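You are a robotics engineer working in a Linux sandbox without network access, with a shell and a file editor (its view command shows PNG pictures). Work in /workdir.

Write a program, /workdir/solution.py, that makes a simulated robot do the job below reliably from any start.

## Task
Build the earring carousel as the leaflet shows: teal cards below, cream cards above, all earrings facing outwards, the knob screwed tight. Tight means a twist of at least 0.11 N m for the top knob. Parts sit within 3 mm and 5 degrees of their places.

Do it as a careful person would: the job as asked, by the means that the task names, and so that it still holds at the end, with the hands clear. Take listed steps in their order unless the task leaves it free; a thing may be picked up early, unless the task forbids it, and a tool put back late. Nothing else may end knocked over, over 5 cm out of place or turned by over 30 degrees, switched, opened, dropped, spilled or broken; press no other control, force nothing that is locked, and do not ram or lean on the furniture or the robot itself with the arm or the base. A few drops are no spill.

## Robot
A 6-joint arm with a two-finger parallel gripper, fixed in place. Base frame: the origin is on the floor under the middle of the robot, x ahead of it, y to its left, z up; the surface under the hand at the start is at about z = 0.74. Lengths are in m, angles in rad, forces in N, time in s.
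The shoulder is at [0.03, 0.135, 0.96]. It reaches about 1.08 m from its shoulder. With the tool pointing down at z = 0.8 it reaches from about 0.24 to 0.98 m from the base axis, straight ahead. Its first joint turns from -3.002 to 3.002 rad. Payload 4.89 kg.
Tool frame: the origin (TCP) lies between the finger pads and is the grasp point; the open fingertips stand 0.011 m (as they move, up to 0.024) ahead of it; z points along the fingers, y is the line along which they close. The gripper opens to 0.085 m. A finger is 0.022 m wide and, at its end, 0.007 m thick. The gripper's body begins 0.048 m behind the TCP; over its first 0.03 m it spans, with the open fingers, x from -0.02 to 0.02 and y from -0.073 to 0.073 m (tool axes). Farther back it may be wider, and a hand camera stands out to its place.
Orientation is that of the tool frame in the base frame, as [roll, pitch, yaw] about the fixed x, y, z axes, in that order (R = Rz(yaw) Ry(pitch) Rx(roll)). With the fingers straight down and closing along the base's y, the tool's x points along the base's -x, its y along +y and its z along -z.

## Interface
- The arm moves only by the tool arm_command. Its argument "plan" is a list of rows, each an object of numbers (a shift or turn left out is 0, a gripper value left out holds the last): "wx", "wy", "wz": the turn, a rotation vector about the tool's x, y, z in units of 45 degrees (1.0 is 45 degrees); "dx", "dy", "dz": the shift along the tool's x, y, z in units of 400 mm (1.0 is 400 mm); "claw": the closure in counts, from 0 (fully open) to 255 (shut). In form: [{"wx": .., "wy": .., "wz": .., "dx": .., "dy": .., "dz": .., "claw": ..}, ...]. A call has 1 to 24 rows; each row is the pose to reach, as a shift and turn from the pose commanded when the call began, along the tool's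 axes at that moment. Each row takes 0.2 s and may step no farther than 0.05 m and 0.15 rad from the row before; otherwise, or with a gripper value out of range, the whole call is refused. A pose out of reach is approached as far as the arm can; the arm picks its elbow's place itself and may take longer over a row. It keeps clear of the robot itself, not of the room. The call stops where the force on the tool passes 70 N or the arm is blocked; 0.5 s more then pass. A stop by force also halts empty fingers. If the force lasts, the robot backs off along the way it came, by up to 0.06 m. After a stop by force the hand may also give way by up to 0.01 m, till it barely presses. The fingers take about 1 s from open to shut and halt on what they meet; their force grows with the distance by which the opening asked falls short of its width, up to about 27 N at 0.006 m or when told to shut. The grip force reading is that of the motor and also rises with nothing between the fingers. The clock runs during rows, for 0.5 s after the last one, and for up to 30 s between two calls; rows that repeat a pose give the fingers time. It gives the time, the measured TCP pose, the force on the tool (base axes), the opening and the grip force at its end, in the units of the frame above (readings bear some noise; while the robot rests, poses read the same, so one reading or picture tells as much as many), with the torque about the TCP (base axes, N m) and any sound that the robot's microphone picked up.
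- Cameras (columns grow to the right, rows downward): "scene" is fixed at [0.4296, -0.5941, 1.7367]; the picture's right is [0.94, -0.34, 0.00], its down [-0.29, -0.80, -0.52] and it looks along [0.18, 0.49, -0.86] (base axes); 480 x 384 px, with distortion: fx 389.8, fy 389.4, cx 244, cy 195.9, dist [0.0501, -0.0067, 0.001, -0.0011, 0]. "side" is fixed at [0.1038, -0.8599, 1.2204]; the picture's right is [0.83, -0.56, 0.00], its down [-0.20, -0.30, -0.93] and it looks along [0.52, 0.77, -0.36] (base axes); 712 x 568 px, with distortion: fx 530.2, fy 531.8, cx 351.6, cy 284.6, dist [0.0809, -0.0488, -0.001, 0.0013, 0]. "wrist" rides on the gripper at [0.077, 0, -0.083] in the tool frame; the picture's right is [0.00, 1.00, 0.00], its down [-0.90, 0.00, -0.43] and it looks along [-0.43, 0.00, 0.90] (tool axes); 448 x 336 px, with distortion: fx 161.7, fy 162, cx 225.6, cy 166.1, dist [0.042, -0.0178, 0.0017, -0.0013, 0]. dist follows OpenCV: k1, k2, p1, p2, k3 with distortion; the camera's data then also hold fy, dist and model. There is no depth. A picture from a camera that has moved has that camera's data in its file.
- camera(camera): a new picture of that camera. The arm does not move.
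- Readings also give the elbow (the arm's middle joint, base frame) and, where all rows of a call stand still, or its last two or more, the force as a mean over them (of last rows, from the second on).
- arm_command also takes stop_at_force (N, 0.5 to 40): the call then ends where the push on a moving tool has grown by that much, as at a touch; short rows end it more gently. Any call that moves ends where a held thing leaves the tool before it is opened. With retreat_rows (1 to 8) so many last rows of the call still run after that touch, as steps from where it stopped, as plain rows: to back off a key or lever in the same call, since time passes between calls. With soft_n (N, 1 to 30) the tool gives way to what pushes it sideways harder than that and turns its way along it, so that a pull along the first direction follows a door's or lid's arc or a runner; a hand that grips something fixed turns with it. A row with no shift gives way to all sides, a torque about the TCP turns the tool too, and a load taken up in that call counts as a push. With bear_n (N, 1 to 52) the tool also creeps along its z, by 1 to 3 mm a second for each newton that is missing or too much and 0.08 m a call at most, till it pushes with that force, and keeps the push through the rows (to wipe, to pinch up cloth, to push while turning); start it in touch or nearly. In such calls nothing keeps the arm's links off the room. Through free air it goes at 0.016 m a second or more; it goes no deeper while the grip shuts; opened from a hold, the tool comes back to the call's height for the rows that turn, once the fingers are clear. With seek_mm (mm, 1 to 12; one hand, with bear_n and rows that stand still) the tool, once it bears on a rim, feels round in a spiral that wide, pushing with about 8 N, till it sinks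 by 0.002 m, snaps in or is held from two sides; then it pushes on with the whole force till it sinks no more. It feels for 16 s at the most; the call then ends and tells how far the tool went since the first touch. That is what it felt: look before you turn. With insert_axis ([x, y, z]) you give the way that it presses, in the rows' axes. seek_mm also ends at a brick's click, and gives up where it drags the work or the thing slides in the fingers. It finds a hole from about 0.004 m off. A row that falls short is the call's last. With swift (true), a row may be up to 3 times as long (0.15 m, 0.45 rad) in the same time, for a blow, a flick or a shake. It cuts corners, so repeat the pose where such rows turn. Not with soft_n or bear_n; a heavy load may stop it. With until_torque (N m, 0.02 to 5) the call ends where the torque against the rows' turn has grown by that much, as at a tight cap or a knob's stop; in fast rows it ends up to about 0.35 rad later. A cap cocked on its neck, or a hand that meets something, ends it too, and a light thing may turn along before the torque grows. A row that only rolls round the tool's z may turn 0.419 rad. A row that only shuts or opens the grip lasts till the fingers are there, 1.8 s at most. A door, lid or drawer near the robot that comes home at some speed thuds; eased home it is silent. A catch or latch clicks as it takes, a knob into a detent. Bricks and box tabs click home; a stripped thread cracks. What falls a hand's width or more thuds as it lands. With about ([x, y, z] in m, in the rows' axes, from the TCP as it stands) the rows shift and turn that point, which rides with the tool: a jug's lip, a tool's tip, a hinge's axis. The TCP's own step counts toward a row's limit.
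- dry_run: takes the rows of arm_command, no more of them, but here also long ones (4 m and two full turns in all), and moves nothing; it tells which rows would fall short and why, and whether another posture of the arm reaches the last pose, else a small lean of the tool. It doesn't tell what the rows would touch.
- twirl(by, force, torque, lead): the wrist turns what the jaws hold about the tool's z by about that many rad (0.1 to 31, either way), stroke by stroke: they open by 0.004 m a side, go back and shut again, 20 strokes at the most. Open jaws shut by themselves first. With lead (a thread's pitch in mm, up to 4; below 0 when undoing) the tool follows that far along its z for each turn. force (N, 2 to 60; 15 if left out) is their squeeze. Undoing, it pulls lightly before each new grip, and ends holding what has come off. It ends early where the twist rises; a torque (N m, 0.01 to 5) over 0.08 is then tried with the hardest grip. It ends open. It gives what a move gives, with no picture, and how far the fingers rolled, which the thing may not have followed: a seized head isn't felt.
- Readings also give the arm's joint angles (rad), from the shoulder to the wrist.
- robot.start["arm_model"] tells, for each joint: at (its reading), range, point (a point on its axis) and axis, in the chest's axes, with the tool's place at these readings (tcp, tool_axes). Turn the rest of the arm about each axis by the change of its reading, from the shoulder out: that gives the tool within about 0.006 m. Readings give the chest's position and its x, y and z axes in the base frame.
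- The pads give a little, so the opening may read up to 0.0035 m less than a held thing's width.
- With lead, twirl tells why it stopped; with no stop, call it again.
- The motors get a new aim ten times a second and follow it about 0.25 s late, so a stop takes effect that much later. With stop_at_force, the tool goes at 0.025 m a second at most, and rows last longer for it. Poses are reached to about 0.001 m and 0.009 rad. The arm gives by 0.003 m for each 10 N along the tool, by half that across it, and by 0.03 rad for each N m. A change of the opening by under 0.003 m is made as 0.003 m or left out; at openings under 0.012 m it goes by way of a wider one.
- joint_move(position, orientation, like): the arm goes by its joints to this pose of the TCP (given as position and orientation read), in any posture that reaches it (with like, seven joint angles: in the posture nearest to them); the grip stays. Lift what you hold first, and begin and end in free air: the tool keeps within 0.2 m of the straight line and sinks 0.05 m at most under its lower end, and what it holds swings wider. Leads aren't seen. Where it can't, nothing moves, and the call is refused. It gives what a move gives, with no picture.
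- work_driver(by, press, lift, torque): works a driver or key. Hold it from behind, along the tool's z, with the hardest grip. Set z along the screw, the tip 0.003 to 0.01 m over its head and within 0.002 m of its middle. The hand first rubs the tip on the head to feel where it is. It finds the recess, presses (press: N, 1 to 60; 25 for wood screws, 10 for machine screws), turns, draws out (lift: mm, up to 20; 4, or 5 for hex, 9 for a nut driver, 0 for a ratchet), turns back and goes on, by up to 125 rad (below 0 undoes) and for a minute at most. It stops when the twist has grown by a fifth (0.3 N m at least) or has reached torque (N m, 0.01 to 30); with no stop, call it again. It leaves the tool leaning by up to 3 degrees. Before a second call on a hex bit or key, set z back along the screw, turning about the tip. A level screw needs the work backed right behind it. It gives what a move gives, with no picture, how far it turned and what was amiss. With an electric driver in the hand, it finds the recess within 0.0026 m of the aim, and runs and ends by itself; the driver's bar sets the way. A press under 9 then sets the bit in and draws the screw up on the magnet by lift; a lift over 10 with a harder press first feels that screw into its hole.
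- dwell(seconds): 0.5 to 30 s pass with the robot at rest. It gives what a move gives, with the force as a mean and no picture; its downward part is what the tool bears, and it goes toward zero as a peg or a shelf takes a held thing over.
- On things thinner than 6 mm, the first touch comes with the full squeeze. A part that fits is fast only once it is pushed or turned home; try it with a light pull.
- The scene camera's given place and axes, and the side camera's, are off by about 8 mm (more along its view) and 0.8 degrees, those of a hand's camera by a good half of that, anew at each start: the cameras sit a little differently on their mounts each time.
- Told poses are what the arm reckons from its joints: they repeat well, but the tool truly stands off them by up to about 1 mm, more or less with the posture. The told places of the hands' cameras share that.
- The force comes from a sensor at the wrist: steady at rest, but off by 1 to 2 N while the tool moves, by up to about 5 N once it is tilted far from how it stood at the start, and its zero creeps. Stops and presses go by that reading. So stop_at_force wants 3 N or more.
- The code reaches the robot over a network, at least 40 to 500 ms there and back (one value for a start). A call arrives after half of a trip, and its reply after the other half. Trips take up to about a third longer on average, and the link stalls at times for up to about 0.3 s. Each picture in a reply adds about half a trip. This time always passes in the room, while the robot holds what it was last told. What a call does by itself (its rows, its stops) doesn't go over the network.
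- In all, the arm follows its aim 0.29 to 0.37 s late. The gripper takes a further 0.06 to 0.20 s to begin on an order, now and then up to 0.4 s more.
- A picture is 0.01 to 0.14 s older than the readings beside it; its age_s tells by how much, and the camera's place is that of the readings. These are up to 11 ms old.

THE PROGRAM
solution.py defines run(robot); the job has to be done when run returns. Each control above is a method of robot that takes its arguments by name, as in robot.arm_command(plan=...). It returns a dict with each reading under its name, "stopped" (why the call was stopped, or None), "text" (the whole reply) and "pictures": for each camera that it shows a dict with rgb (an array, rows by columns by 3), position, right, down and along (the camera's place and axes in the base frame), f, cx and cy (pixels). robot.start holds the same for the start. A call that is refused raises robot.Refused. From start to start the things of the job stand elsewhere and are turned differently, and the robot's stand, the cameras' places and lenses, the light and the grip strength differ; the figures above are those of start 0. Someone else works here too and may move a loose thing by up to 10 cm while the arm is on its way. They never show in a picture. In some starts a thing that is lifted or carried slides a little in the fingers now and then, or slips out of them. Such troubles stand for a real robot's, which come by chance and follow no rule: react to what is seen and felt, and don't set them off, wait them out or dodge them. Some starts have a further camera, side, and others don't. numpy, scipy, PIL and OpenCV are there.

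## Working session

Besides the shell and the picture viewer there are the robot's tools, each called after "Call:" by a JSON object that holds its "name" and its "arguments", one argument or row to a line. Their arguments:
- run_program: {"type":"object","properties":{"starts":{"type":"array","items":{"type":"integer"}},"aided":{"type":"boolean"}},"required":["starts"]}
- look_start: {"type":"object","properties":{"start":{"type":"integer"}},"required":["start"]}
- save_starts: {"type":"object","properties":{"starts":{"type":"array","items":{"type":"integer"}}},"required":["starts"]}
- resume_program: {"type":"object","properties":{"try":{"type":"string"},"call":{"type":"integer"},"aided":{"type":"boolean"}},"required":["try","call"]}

Start 0 reads:
clock: 0.0
position: [0.5083, 0.2361, 1.0033]
orientation: [-3.141, 0.0, -3.142]
ft_force: [0.0, 0.0, 0.0]
ft_torque: [0.0, 0.0, 0.0]
width: 0.0851
finger_force: 0.0
joint angles: [0.216, 0.052, 0.0, 1.881, 1.932, 1.571, 0.216]
elbow: [0.0802, 0.012, 1.3839]
chest position: [-0.0001, -0.0, 0.96]
chest axes: [[1.0, 0.0, 0.0], [0.0, 1.0, 0.0], [0.0, 0.0, 1.0]]
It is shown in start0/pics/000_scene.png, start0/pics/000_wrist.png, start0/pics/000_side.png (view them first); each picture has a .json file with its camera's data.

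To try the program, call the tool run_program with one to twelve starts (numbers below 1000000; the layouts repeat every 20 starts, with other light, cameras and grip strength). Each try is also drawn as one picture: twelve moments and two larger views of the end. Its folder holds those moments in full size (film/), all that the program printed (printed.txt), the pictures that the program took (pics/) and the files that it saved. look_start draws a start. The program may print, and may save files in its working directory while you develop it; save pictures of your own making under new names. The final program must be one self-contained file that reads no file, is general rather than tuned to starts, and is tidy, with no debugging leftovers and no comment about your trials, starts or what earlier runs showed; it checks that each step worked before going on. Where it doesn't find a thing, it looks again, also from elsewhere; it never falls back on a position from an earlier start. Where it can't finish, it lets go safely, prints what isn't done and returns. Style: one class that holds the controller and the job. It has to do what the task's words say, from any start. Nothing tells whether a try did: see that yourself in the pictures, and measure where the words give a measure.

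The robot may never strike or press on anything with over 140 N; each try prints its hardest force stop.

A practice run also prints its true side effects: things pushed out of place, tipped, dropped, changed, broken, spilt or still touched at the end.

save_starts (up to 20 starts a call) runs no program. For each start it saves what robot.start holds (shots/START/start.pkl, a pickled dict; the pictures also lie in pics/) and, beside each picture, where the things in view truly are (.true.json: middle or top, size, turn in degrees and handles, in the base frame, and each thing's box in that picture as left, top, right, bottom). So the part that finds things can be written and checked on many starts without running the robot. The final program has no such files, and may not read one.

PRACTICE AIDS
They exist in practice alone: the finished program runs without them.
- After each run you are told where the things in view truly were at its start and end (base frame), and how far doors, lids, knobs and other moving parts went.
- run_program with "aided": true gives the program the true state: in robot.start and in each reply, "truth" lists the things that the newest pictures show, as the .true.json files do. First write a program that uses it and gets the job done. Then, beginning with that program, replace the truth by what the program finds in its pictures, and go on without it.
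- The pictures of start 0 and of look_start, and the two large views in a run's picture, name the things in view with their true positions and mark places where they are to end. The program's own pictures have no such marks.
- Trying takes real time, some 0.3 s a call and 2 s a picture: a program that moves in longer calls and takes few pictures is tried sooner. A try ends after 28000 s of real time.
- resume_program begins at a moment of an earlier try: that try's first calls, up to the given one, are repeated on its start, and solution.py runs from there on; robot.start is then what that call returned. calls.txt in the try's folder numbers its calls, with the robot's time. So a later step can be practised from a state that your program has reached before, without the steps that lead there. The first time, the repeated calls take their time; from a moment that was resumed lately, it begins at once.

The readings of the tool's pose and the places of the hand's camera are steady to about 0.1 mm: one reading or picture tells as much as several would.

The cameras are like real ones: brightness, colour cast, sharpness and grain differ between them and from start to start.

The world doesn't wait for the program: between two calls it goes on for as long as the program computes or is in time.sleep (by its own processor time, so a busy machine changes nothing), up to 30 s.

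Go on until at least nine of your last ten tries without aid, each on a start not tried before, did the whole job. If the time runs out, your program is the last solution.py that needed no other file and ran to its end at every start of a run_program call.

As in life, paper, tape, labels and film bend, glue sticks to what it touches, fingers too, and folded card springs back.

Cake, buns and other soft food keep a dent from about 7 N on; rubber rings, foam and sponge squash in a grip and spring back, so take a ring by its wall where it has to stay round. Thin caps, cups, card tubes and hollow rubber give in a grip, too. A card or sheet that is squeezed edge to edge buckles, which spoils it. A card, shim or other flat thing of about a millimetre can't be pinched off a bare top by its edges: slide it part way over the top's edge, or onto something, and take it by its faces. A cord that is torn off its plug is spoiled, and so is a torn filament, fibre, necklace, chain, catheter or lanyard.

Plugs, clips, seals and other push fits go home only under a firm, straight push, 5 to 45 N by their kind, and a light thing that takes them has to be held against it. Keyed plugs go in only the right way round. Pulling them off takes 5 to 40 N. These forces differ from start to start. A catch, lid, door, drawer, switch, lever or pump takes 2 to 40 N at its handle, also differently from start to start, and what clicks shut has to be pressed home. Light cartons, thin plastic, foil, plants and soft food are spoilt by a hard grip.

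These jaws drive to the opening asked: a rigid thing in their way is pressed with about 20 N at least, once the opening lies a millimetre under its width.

```bash
cd /workdir; ls -laR . | head -50; nproc; free -g; python3 -c "import cv2, numpy, scipy; print(cv2.__version__, numpy.__version__, scipy.__version__)"; for f in start0/pics/*.json; do echo $f; cat $f; echo; done
```

```text
.:
total 16
drwxr-xr-x  4 agent agent 4096 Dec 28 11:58 .
drwxr-xr-x 22 root  root  4096 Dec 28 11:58 ..
drwxr-xr-x  2 agent agent 4096 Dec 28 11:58 pics
drwxr-xr-x  3 agent agent 4096 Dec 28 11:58 start0

./pics:
total 8
drwxr-xr-x 2 agent agent 4096 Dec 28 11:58 .
drwxr-xr-x 4 agent agent 4096 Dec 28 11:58 ..

./start0:
total 12
drwxr-xr-x 3 agent agent 4096 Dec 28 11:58 .
drwxr-xr-x 4 agent agent 4096 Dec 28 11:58 ..
drwxr-xr-x 2 agent agent 4096 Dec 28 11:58 pics

./start0/pics:
total 1056
drwxr-xr-x 2 agent agent   4096 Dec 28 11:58 .
drwxr-xr-x 3 agent agent   4096 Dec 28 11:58 ..
-rw-r--r-- 1 agent agent    277 Jan  1  1970 000_scene.json
-rw-r--r-- 1 agent agent 308425 Jan  1  1970 000_scene.png
-rw-r--r-- 1 agent agent    273 Jan  1  1970 000_side.json
-rw-r--r-- 1 agent agent 533977 Jan  1  1970 000_side.png
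-rw-r--r-- 1 agent agent    275 Jan  1  1970 000_wrist.json
-rw-r--r-- 1 agent agent 210563 Jan  1  1970 000_wrist.png
2
               total        used        free      shared  buff/cache   available
Mem:               3           0           3           0           0           3
Swap:              0           0           0
4.12.0 2.3.5 1.16.1
start0/pics/000_scene.json
{"position": [0.4296, -0.5941, 1.7367], "right": [0.9396, -0.3423, 0.0], "down": [-0.2929, -0.8039, -0.5177], "along": [0.1772, 0.4864, -0.8556], "f": 389.8, "cx": 244.0, "cy": 195.9, "fy": 389.4, "dist": [0.0501, -0.0067, 0.001, -0.0011, 0], "model": "radial", "age_s": 0.077}
start0/pics/000_side.json
{"position": [0.1038, -0.8599, 1.2204], "right": [0.827, -0.5621, 0.0], "down": [-0.2035, -0.2994, -0.9322], "along": [0.524, 0.771, -0.362], "f": 530.2, "cx": 351.6, "cy": 284.6, "fy": 531.8, "dist": [0.0809, -0.0488, -0.001, 0.0013, 0], "model": "radial", "age_s": 0.097}
start0/pics/000_wrist.json
{"position": [0.4311, 0.2362, 1.0863], "right": [0.0007, 1.0, -0.0011], "down": [0.9026, -0.0001, 0.4306], "along": [0.4306, -0.0013, -0.9026], "f": 161.7, "cx": 225.6, "cy": 166.1, "fy": 162.0, "dist": [0.042, -0.0178, 0.0017, -0.0013, 0], "model": "radial", "age_s": 0.028}
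```

View /workdir/start0/pics/000_scene.png

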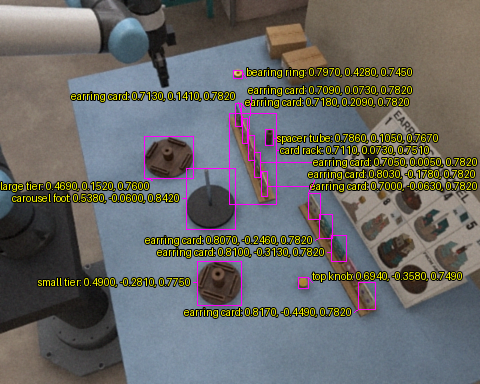

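View /workdir/start0/pics/000_wrist.png

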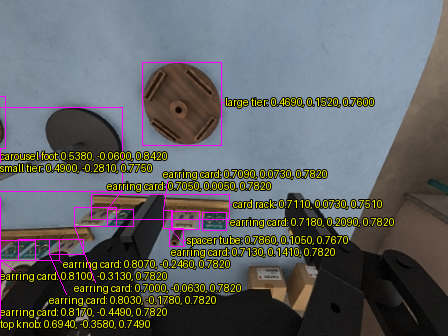

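View /workdir/start0/pics/000_side.png

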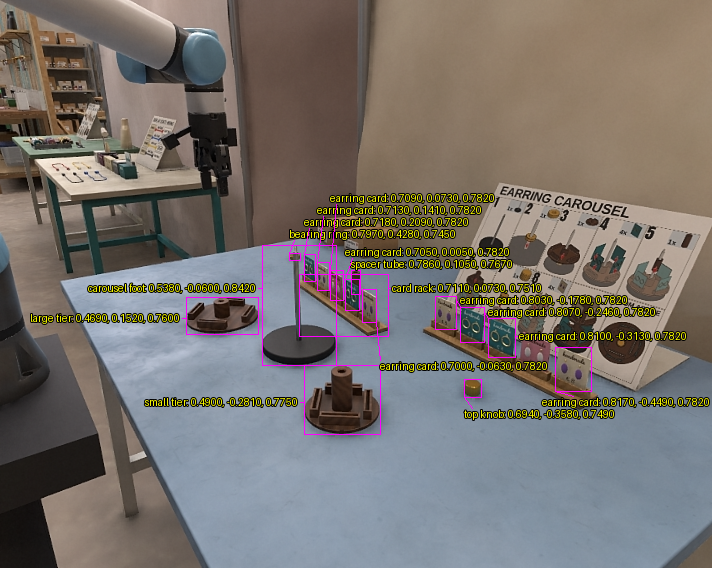

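Call:
{"name": "save_starts", "arguments": {
  "starts": [0,1,2,3,4,5,6,7,8,9,10,11,12,13,14,15,16,17,18,19]
}}

```text
shots/0: start.pkl, pics/000_scene.true.json, pics/000_wrist.true.json, pics/000_side.true.json
shots/1: start.pkl, pics/000_scene.true.json, pics/000_wrist.true.json, pics/000_side.true.json
shots/2: start.pkl, pics/000_scene.true.json, pics/000_wrist.true.json, pics/000_side.true.json
shots/3: start.pkl, pics/000_scene.true.json, pics/000_wrist.true.json, pics/000_side.true.json
shots/4: start.pkl, pics/000_scene.true.json, pics/000_wrist.true.json, pics/000_side.true.json
shots/5: start.pkl, pics/000_scene.true.json, pics/000_wrist.true.json, pics/000_side.true.json
shots/6: start.pkl, pics/000_scene.true.json, pics/000_wrist.true.json, pics/000_side.true.json
shots/7: start.pkl, pics/000_scene.true.json, pics/000_wrist.true.json, pics/000_side.true.json
shots/8: start.pkl, pics/000_scene.true.json, pics/000_wrist.true.json, pics/000_side.true.json
shots/9: start.pkl, pics/000_scene.true.json, pics/000_wrist.true.json, pics/000_side.true.json
shots/10: start.pkl, pics/000_scene.true.json, pics/000_wrist.true.json, pics/000_side.true.json
shots/11: start.pkl, pics/000_scene.true.json, pics/000_wrist.true.json, pics/000_side.true.json
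shots/12: start.pkl, pics/000_scene.true.json, pics/000_wrist.true.json, pics/000_side.true.json
shots/13: start.pkl, pics/000_scene.true.json, pics/000_wrist.true.json, pics/000_side.true.json
shots/14: start.pkl, pics/000_scene.true.json, pics/000_wrist.true.json, pics/000_side.true.json
shots/15: start.pkl, pics/000_scene.true.json, pics/000_wrist.true.json, pics/000_side.true.json
shots/16: start.pkl, pics/000_scene.true.json, pics/000_wrist.true.json, pics/000_side.true.json
shots/17: start.pkl, pics/000_scene.true.json, pics/000_wrist.true.json, pics/000_side.true.json
shots/18: start.pkl, pics/000_scene.true.json, pics/000_wrist.true.json, pics/000_side.true.json
shots/19: start.pkl, pics/000_scene.true.json, pics/000_wrist.true.json, pics/000_side.true.json
```

```bash
cd /workdir; ls -R shots/0; python3 - <<'E'
import pickle, json, numpy as np
d=pickle.load(open('shots/0/start.pkl','rb'))
for k,v in d.items():
    if k=='pictures':
        for c,p in v.items():
            print(c,{a:(b.shape if hasattr(b,'shape') else b) for a,b in p.items()})
    else: print(k,':',v)
E
cat shots/0/pics/000_scene.true.json
```

```text
shots/0:
pics
start.pkl

shots/0/pics:
000_scene.json
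000_scene.png
000_scene.true.json
000_side.json
000_side.png
000_side.true.json
000_wrist.json
000_wrist.png
000_wrist.true.json
stopped : None
text : clock: 0.0
position: [0.5083, 0.2361, 1.0033]
orientation: [-3.141, 0.0, -3.142]
ft_force: [0.0, 0.0, 0.0]
ft_torque: [0.0, 0.0, 0.0]
width: 0.0851
finger_force: 0.0
joint angles: [0.216, 0.052, 0.0, 1.881, 1.932, 1.571, 0.216]
elbow: [0.0802, 0.012, 1.3839]
chest position: [-0.0001, -0.0, 0.96]
chest axes: [[1.0, 0.0, 0.0], [0.0, 1.0, 0.0], [0.0, 0.0, 1.0]]
clock : 0.0
position : [0.5083, 0.2361, 1.0033]
orientation : [-3.141, 0.0, -3.142]
ft_force : [0.0, 0.0, 0.0]
ft_torque : [0.0, 0.0, 0.0]
width : 0.0851
finger_force : 0.0
joint angles : [0.216, 0.052, 0.0, 1.881, 1.932, 1.571, 0.216]
elbow : [0.0802, 0.012, 1.3839]
chest position : [-0.0001, -0.0, 0.96]
chest axes : [[1.0, 0.0, 0.0], [0.0, 1.0, 0.0], [0.0, 0.0, 1.0]]
scene {'position': (3,), 'right': (3,), 'down': (3,), 'along': (3,), 'f': 389.8, 'cx': 244.0, 'cy': 195.9, 'fy': 389.4, 'dist': (5,), 'model': 'radial', 'age_s': 0.077, 'rgb': (384, 480, 3)}
wrist {'position': (3,), 'right': (3,), 'down': (3,), 'along': (3,), 'f': 161.7, 'cx': 225.6, 'cy': 166.1, 'fy': 162.0, 'dist': (5,), 'model': 'radial', 'age_s': 0.028, 'rgb': (336, 448, 3)}
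side {'position': (3,), 'right': (3,), 'down': (3,), 'along': (3,), 'f': 530.2, 'cx': 351.6, 'cy': 284.6, 'fy': 531.8, 'dist': (5,), 'model': 'radial', 'age_s': 0.097, 'rgb': (568, 712, 3)}
arm_model : {'at': [0.21712, 0.05236, 0.0, 1.88112, 1.93295, 1.5708, 0.21712], 'range': [[-2.96706, 2.96706], [-1.65806, 1.95477], [0.0, 0.0], [0.03491, 2.86234], [-1.15192, 4.76475], [-2.96706, 2.96706], [-3.05433, 3.05433]], 'point': [[0.06, 0.0, 0.0], [0.0303, 0.1348, 0.0], [0.0303, 0.1348, 0.0], [0.0802, 0.0116, 0.4244], [0.4381, 0.0906, 0.2854], [0.4107, 0.2146, 0.2854], [0.5083, 0.2361, 0.1853]], 'axis': [[0.0, 0.0, 1.0], [-0.2155, 0.9765, 0.0], [0.0, 0.0, 0.0], [-0.2155, 0.9765, 0.0], [0.2155, -0.9765, 0.0], [-0.9765, -0.2155, 0.0005], [-0.0005, -0.0001, -1.0]], 'slides': [False, False, False, False, False, False, False], 'tcp': [0.5083, 0.2361, 0.0433], 'tool_axes': [[-1.0, 0.0, 0.0005], [0.0, 1.0, -0.0001], [-0.0005, -0.0001, -1.0]]}
{"time_s": 0.0, "things": [{"name": "carousel foot", "centre": [0.538, -0.06, 0.842], "size": [0.14, 0.14, 0.203], "yaw": 79.0, "tilt": 0, "foot_top_z": [0.74, 0.943], "box": [186, 168, 235, 229]}, {"name": "bearing ring", "centre": [0.797, 0.428, 0.745], "size": [0.033, 0.033, 0.01], "yaw": 68.0, "tilt": 0, "foot_top_z": [0.74, 0.75], "box": [233, 70, 242, 78]}, {"name": "spacer tube", "centre": [0.786, 0.105, 0.767], "size": [0.023, 0.023, 0.055], "yaw": -164.0, "tilt": 0, "foot_top_z": [0.74, 0.795], "box": [265, 129, 273, 145]}, {"name": "large tier", "centre": [0.469, 0.152, 0.76], "size": [0.151, 0.151, 0.04], "yaw": -132.0, "tilt": 0, "foot_top_z": [0.74, 0.78], "box": [144, 136, 193, 178]}, {"name": "earring card", "centre": [0.718, 0.209, 0.782], "size": [0.052, 0.004, 0.068], "yaw": -94.0, "tilt": 1, "foot_top_z": [0.748, 0.816], "box":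 [235, 103, 241, 126]}, {"name": "earring card", "centre": [0.705, 0.005, 0.782], "size": [0.052, 0.004, 0.068], "yaw": -94.0, "tilt": 1, "foot_top_z": [0.748, 0.816], "box": [254, 152, 260, 177]}, {"name": "earring card", "centre": [0.807, -0.246, 0.782], "size": [0.052, 0.004, 0.068], "yaw": -87.0, "tilt": 1, "foot_top_z": [0.748, 0.816], "box": [319, 214, 332, 238]}, {"name": "earring card", "centre": [0.81, -0.313, 0.782], "size": [0.052, 0.004, 0.068], "yaw": -87.0, "tilt": 1, "foot_top_z": [0.748, 0.816], "box": [331, 235, 346, 261]}, {"name": "small tier", "centre": [0.49, -0.281, 0.775], "size": [0.117, 0.117, 0.07], "yaw": -128.0, "tilt": 0, "foot_top_z": [0.74, 0.81], "box": [197, 261, 241, 305]}, {"name": "earring card", "centre": [0.713, 0.141, 0.782], "size": [0.052, 0.004, 0.068], "yaw": -94.0, "tilt": 1, "foot_top_z": [0.748, 0.816], "box": [242, 118, 247, 143]}, {"name": "earring card", "centre": [0.7, -0.063, 0.782], "size": [0.052, 0.004, 0.068], "yaw": -94.0, "tilt": 1, "foot_top_z": [0.748, 0.816], "box": [261, 171, 267, 196]}, {"name": "earring card", "centre": [0.803, -0.178, 0.782], "size": [0.052, 0.004, 0.068], "yaw": -87.0, "tilt": 1, "foot_top_z": [0.748, 0.816], "box": [308, 193, 320, 219]}, {"name": "earring card", "centre": [0.817, -0.449, 0.782], "size": [0.052, 0.004, 0.068], "yaw": -87.0, "tilt": 1, "foot_top_z": [0.748, 0.816], "box": [358, 282, 375, 309]}, {"name": "top knob", "centre": [0.694, -0.358, 0.749], "size": [0.026, 0.026, 0.018], "yaw": 153.0, "tilt": 0, "foot_top_z": [0.74, 0.758], "box": [298, 277, 308, 288]}, {"name": "earring card", "centre": [0.709, 0.073, 0.782], "size": [0.052, 0.004, 0.068], "yaw": -94.0, "tilt": 1, "foot_top_z": [0.748, 0.816], "box": [248, 135, 254, 160]}, {"name": "card rack", "centre": [0.711, 0.073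, 0.751], "size": [0.34, 0.05, 0.023], "yaw": -94.0, "tilt": 0, "foot_top_z": [0.74, 0.763], "box": [229, 113, 276, 204]}]}
```

```bash
cd /workdir; mkdir -p v; python3 - <<'E'
import pickle, json, numpy as np, cv2
d=pickle.load(open('shots/0/start.pkl','rb'))
im=d['pictures']['side']['rgb'][:,:,::-1]
cv2.imwrite('v/a.png',cv2.resize(im[170:450,400:712],None,fx=4.5,fy=4.5,interpolation=cv2.INTER_CUBIC))
cv2.imwrite('v/b.png',cv2.resize(im[220:450,170:420],None,fx=5,fy=5,interpolation=cv2.INTER_CUBIC))
im=d['pictures']['scene']['rgb'][:,:,::-1]
cv2.imwrite('v/c.png',cv2.resize(im,None,fx=3,fy=3,interpolation=cv2.INTER_CUBIC))
im=d['pictures']['wrist']['rgb'][:,:,::-1]
cv2.imwrite('v/d.png',cv2.resize(im,None,fx=3,fy=3,interpolation=cv2.INTER_CUBIC))
E
```

```text
(no output)
```

View /workdir/v/a.png

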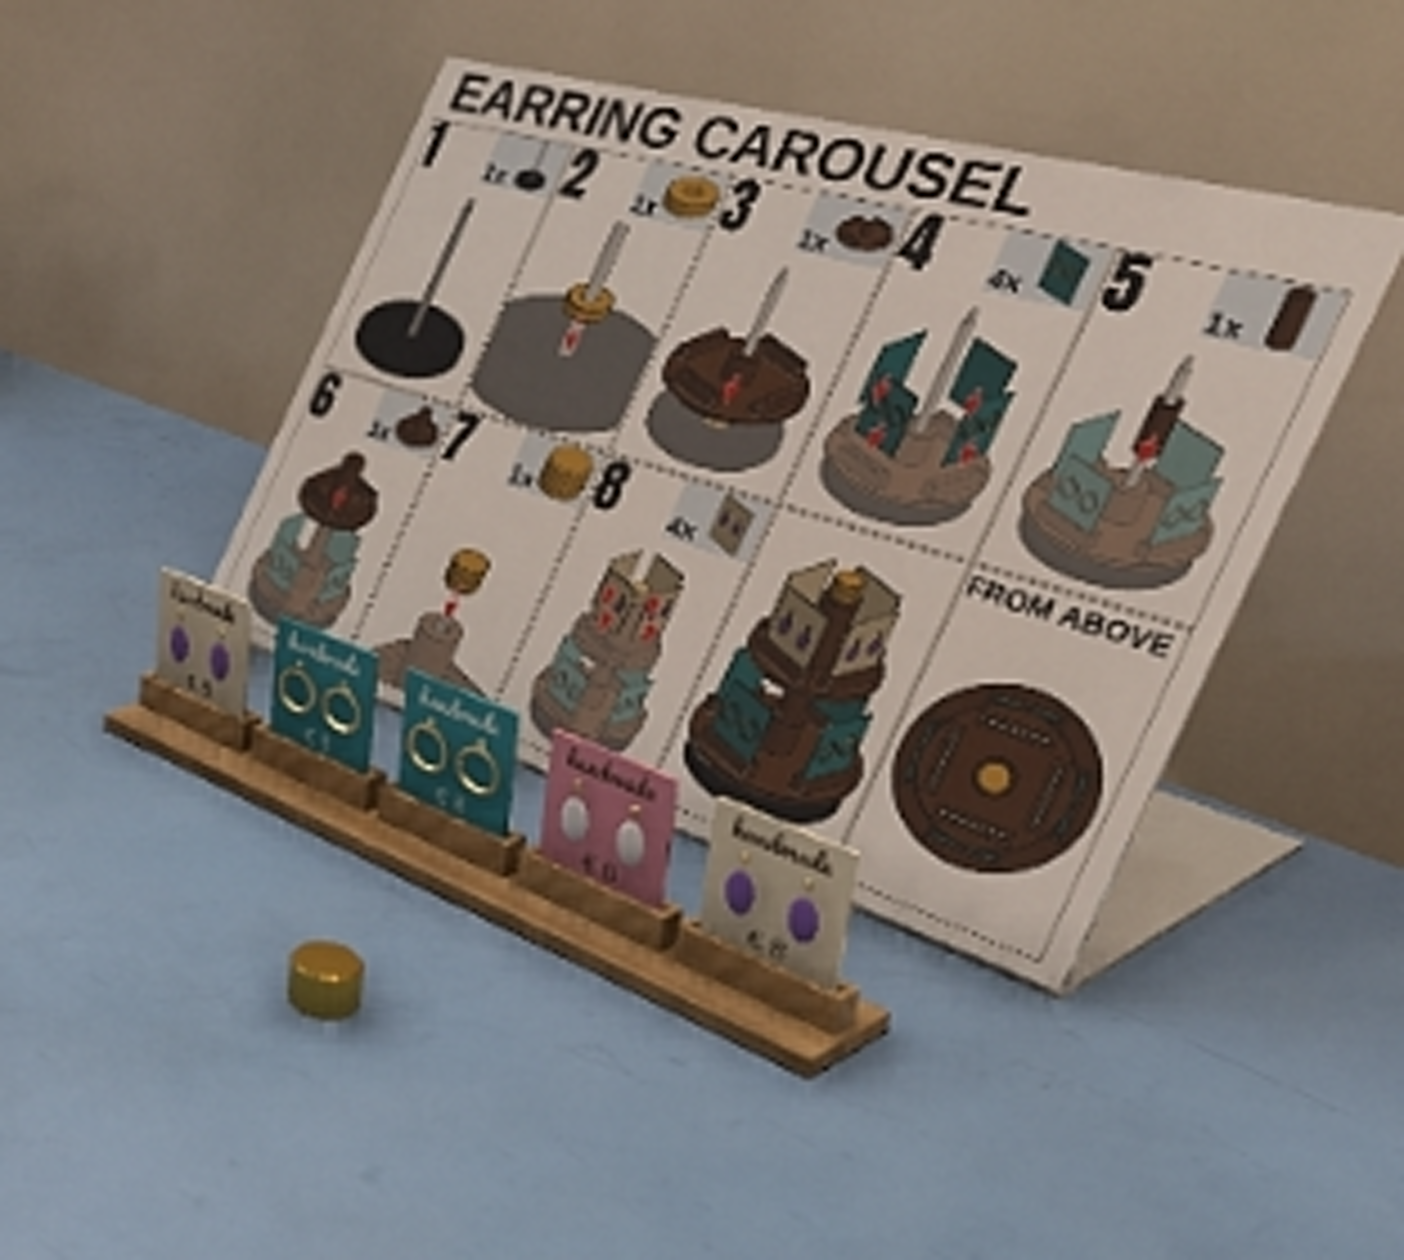

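View /workdir/v/b.png

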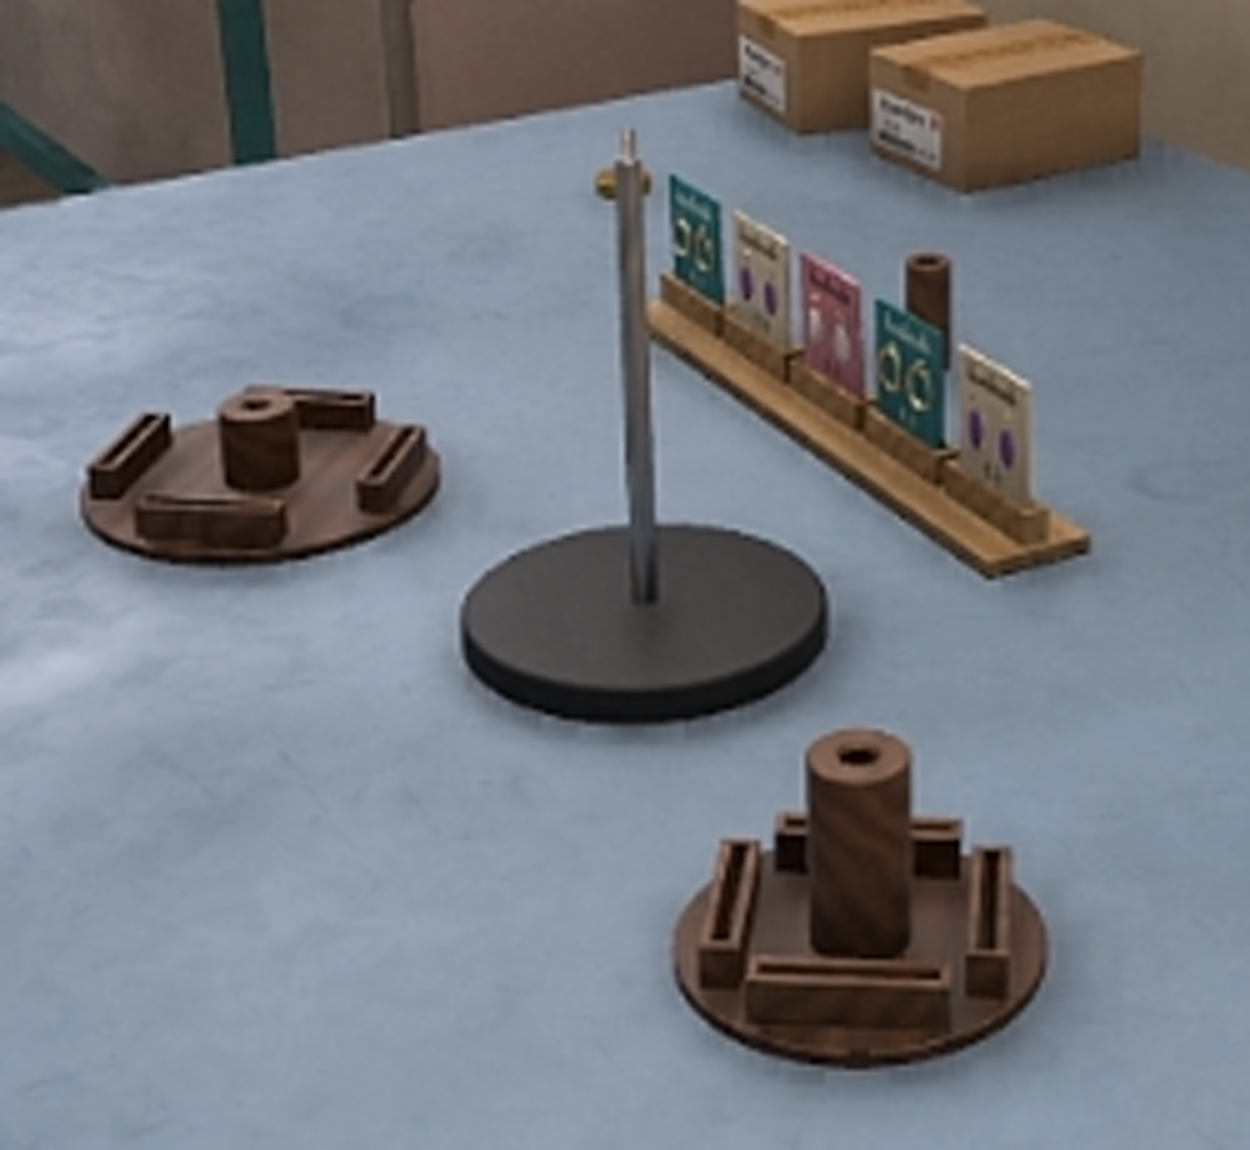

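View /workdir/v/c.png

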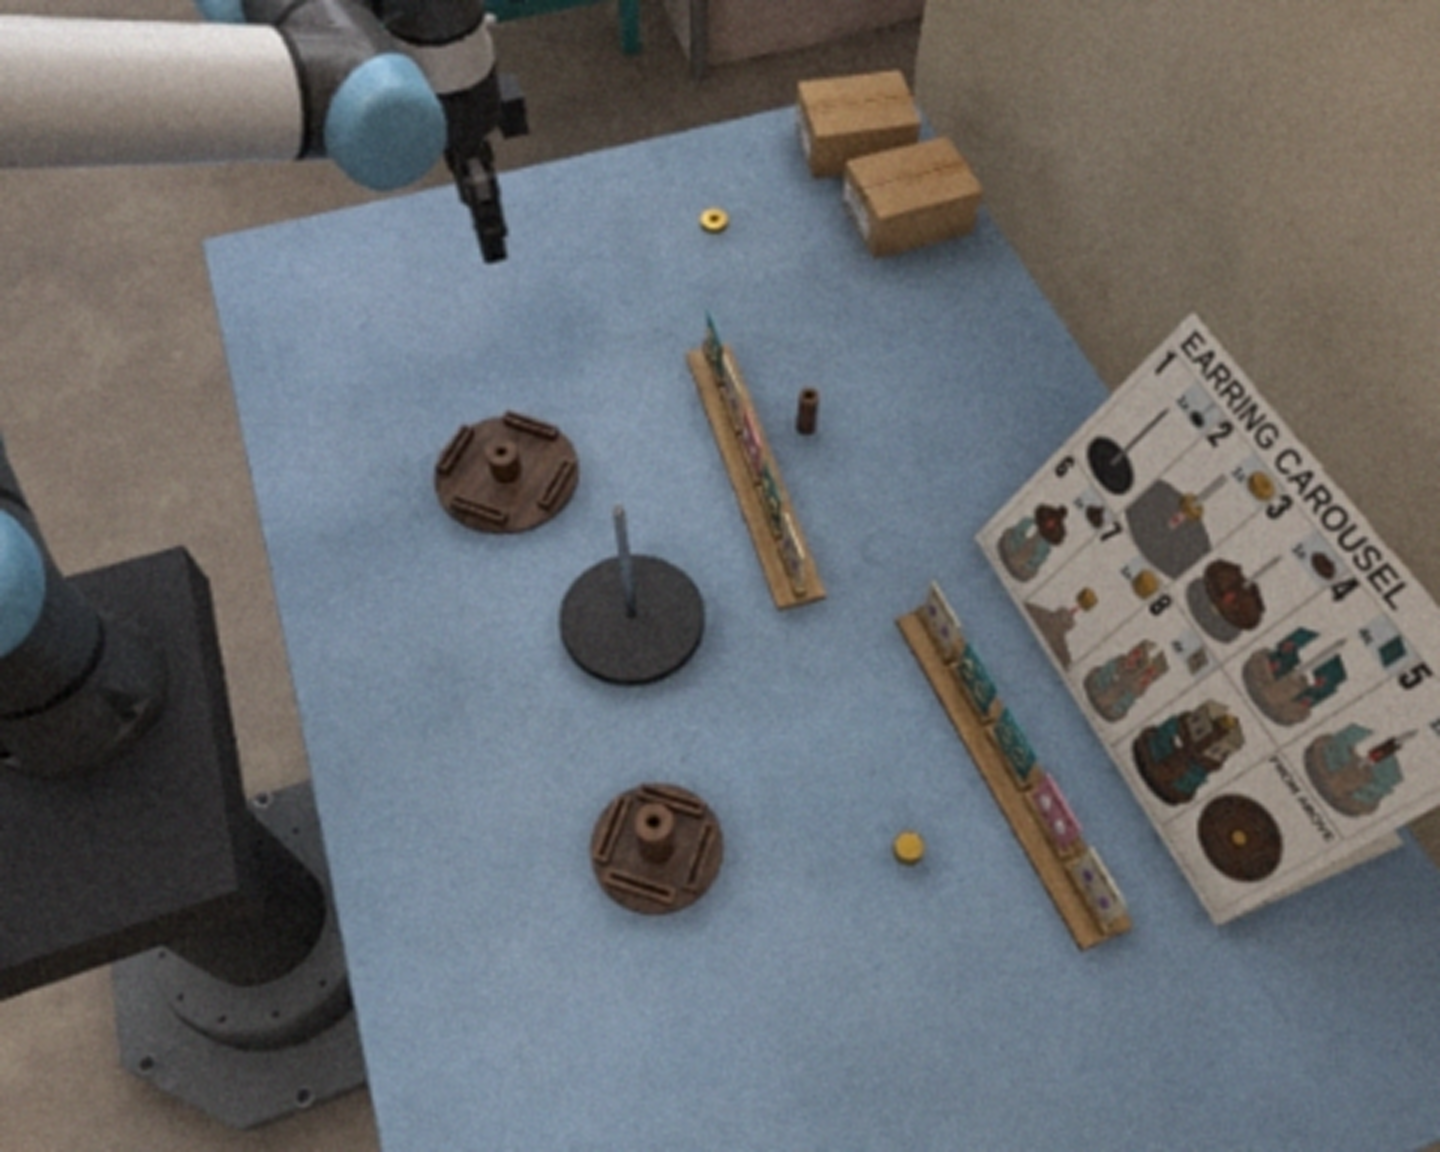

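View /workdir/v/d.png

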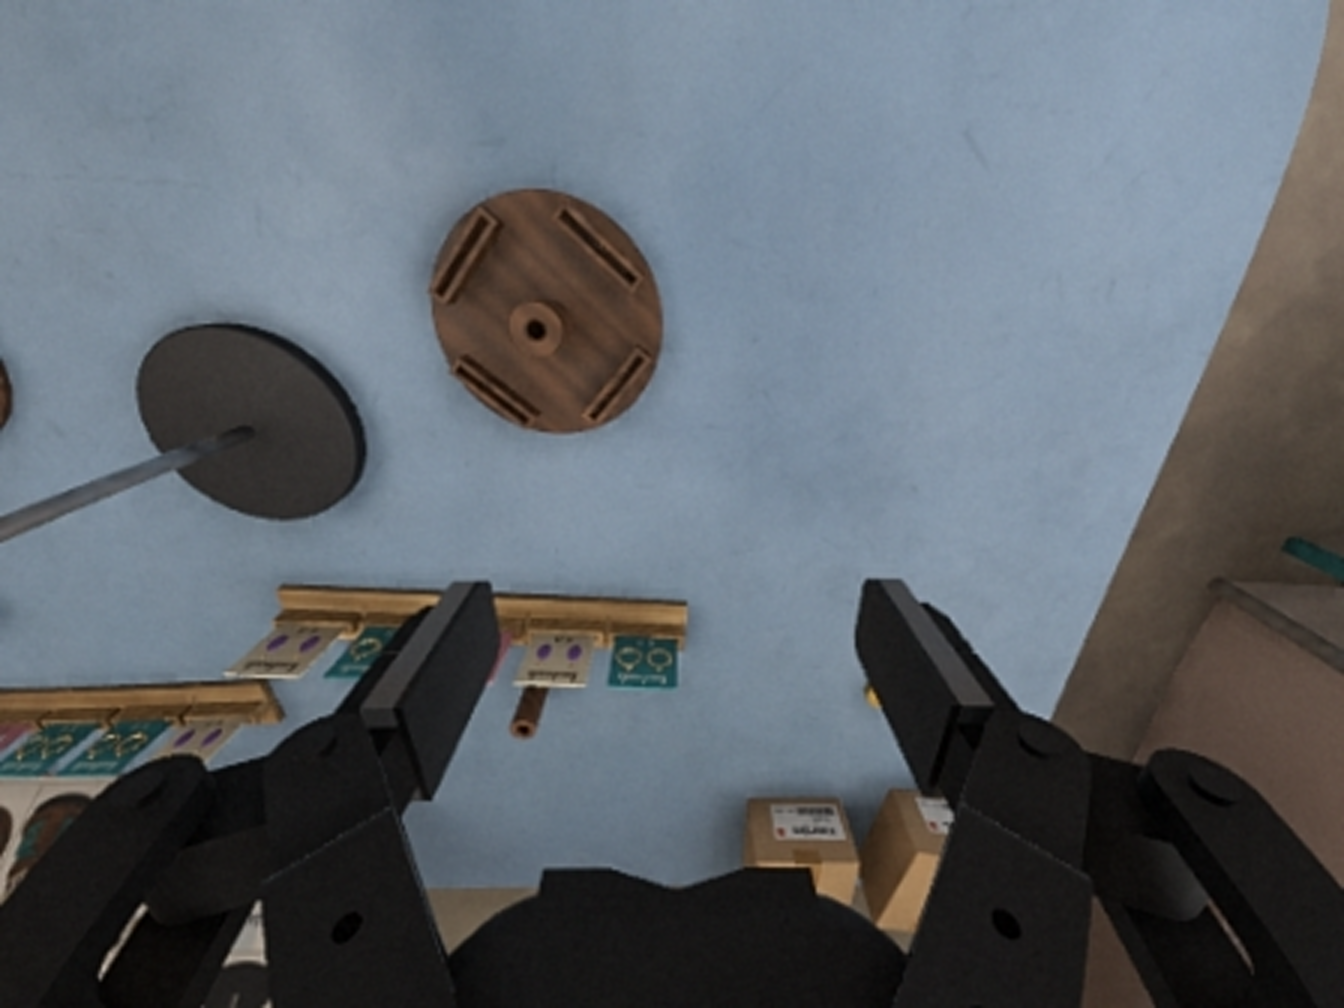

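```bash
cd /workdir; python3 - <<'E'
import pickle, json, numpy as np, cv2
for cam in ['scene','side','wrist']:
  for g in range(2):
    ims=[]
    for s in range(10*g,10*g+10):
        d=pickle.load(open(f'shots/{s}/start.pkl','rb'))
        if cam in d['pictures']:
            im=d['pictures'][cam]['rgb'][:,:,::-1]
        else: im=np.zeros((384,480,3),np.uint8)
        im=cv2.resize(im,(480,384)).copy()
        cv2.putText(im,str(s),(5,25),0,0.9,(0,255,255),2)
        ims.append(im)
    ims+= [np.zeros_like(ims[0])]*2
    cv2.imwrite(f'v/{cam}{g}.png',np.vstack([np.hstack(ims[i*4:i*4+4]) for i in range(3)]))
for s in range(20):
    d=pickle.load(open(f'shots/{s}/start.pkl','rb'))
    print(s,d['position'],d['orientation'],d['chest position'],{c:(p['rgb'].shape[:2],p['f'],list(np.round(p['position'],2))) for c,p in d['pictures'].items()}.__repr__().replace('np.float64',''))
E
```

```text
0 [0.5083, 0.2361, 1.0033] [-3.141, 0.0, -3.142] [-0.0001, -0.0, 0.96] {'scene': ((384, 480), 389.8, [(0.43), (-0.59), (1.74)]), 'wrist': ((336, 448), 161.7, [(0.43), (0.24), (1.09)]), 'side': ((568, 712), 530.2, [(0.1), (-0.86), (1.22)])}
1 [0.6122, 0.0473, 1.0528] [-3.141, 0.0, -3.141] [0.0, 0.0, 0.9602] {'scene': ((384, 480), 412.9, [(0.13), (-0.67), (1.58)]), 'wrist': ((336, 448), 161.7, [(0.54), (0.05), (1.14)]), 'side': ((568, 712), 755.3, [(-0.42), (-0.86), (1.36)])}
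2 [0.4666, -0.4356, 0.9981] [3.14, 0.0, 3.142] [0.0002, -0.0001, 0.9601] {'scene': ((384, 480), 518.2, [(0.13), (-0.89), (2.29)]), 'wrist': ((336, 448), 161.7, [(0.39), (-0.44), (1.08)]), 'side': ((568, 712), 755.3, [(0.06), (0.91), (1.41)])}
3 [0.4424, -0.1517, 1.0119] [3.142, 0.002, 3.14] [0.0, 0.0002, 0.96] {'scene': ((384, 480), 466.0, [(0.15), (0.43), (1.59)]), 'wrist': ((336, 448), 161.7, [(0.37), (-0.15), (1.09)]), 'side': ((568, 712), 607.2, [(0.29), (-0.89), (1.18)])}
4 [0.2424, -0.3698, 1.0526] [3.142, 0.0, 3.141] [-0.0002, 0.0002, 0.9602] {'scene': ((384, 480), 413.7, [(0.25), (-0.74), (1.61)]), 'wrist': ((336, 448), 161.7, [(0.17), (-0.37), (1.14)]), 'side': ((568, 712), 726.3, [(0.34), (0.7), (1.15)])}
5 [0.6356, 0.0464, 0.9884] [-3.14, -0.002, 3.14] [-0.0, 0.0001, 0.96] {'scene': ((384, 480), 518.2, [(0.31), (-1.45), (2.0)]), 'wrist': ((336, 448), 161.7, [(0.56), (0.05), (1.07)]), 'side': ((568, 712), 662.3, [(0.08), (0.76), (1.1)])}
6 [0.5608, -0.2028, 1.0227] [-3.141, 0.0, 3.141] [0.0001, -0.0001, 0.96] {'scene': ((384, 480), 420.4, [(0.4), (-0.83), (1.53)]), 'wrist': ((336, 448), 161.7, [(0.48), (-0.2), (1.11)]), 'side': ((568, 712), 678.8, [(0.24), (0.57), (1.17)])}
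7 [0.5383, -0.3031, 1.0251] [-3.142, -0.002, 3.14] [-0.0, 0.0001, 0.96] {'scene': ((384, 480), 518.2, [(-0.63), (-0.72), (1.67)]), 'wrist': ((336, 448), 161.7, [(0.46), (-0.3), (1.11)]), 'side': ((568, 712), 701.9, [(0.94), (0.3), (1.24)])}
8 [0.3769, -0.4651, 1.0122] [3.141, 0.0, 3.141] [0.0001, -0.0, 0.9604] {'scene': ((384, 480), 393.6, [(0.47), (-0.68), (1.66)]), 'wrist': ((336, 448), 161.7, [(0.3), (-0.46), (1.1)]), 'side': ((568, 712), 755.3, [(0.5), (-1.34), (1.26)])}
9 [0.5585, -0.0492, 1.0838] [-3.142, 0.0, -3.141] [0.0002, -0.0002, 0.9601] {'scene': ((384, 480), 401.1, [(0.22), (-0.81), (1.4)]), 'wrist': ((336, 448), 161.7, [(0.48), (-0.05), (1.17)]), 'side': ((568, 712), 679.6, [(0.16), (0.76), (1.31)])}
10 [0.5805, 0.1552, 1.0757] [3.141, 0.0, -3.141] [-0.0001, 0.0001, 0.9599] {'scene': ((384, 480), 499.3, [(0.09), (0.85), (1.44)]), 'wrist': ((336, 448), 161.7, [(0.5), (0.16), (1.16)]), 'side': ((568, 712), 575.5, [(0.41), (-0.61), (1.22)])}
11 [0.5291, 0.1844, 1.0153] [3.141, 0.0, 3.14] [-0.0001, 0.0001, 0.96] {'scene': ((384, 480), 440.4, [(0.3), (-0.85), (1.38)]), 'wrist': ((336, 448), 161.7, [(0.45), (0.18), (1.1)]), 'side': ((568, 712), 755.3, [(-0.24), (-1.42), (1.54)])}
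12 [0.4451, 0.2605, 1.0243] [-3.141, 0.0, 3.142] [-0.0001, 0.0001, 0.9599] {'scene': ((384, 480), 338.0, [(0.36), (-0.51), (1.6)]), 'wrist': ((336, 448), 161.7, [(0.37), (0.26), (1.11)]), 'side': ((568, 712), 608.5, [(-0.0), (-0.61), (1.05)])}
13 [0.5235, 0.0911, 1.0665] [-3.141, 0.0, 3.142] [0.0001, 0.0001, 0.9601] {'scene': ((384, 480), 410.0, [(0.63), (-0.95), (1.53)]), 'wrist': ((336, 448), 161.7, [(0.45), (0.09), (1.15)]), 'side': ((568, 712), 755.3, [(0.19), (-1.38), (1.28)])}
14 [0.6192, -0.0299, 1.017] [-3.141, 0.0, 3.14] [-0.0001, -0.0001, 0.9601] {'scene': ((384, 480), 396.3, [(0.26), (-0.76), (1.62)]), 'wrist': ((336, 448), 161.7, [(0.54), (-0.03), (1.1)]), 'side': ((568, 712), 726.7, [(0.16), (0.64), (1.18)])}
15 [0.5315, 0.2061, 1.0405] [3.142, 0.0, -3.141] [-0.0, 0.0, 0.9601] {'scene': ((384, 480), 374.1, [(0.05), (-0.68), (1.46)]), 'wrist': ((336, 448), 161.7, [(0.45), (0.21), (1.12)]), 'side': ((568, 712), 710.8, [(0.1), (0.74), (1.08)])}
16 [0.543, 0.1379, 1.0092] [-3.141, 0.0, 3.141] [-0.0, 0.0002, 0.9599] {'scene': ((384, 480), 372.4, [(0.26), (-0.58), (1.57)]), 'wrist': ((336, 448), 161.7, [(0.47), (0.14), (1.09)]), 'side': ((568, 712), 729.1, [(0.42), (0.93), (1.08)])}
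17 [0.5527, 0.0895, 1.0036] [-3.14, 0.004, -3.14] [0.0, -0.0001, 0.9599] {'scene': ((384, 480), 518.2, [(0.1), (-0.81), (1.86)]), 'wrist': ((336, 448), 161.7, [(0.48), (0.09), (1.09)]), 'side': ((568, 712), 582.6, [(0.1), (-0.78), (1.26)])}
18 [0.4793, -0.0811, 1.0249] [3.142, 0.0, 3.141] [0.0001, 0.0, 0.9599] {'scene': ((384, 480), 383.5, [(0.04), (-0.74), (1.5)]), 'wrist': ((336, 448), 161.7, [(0.4), (-0.08), (1.11)]), 'side': ((568, 712), 735.5, [(0.53), (-1.09), (1.19)])}
19 [0.5765, 0.0949, 1.0569] [-3.14, -0.002, 3.14] [-0.0, 0.0, 0.9599] {'scene': ((384, 480), 396.4, [(0.36), (-1.0), (1.47)]), 'wrist': ((336, 448), 161.7, [(0.5), (0.1), (1.14)]), 'side': ((568, 712), 755.3, [(0.31), (1.06), (1.15)])}
```

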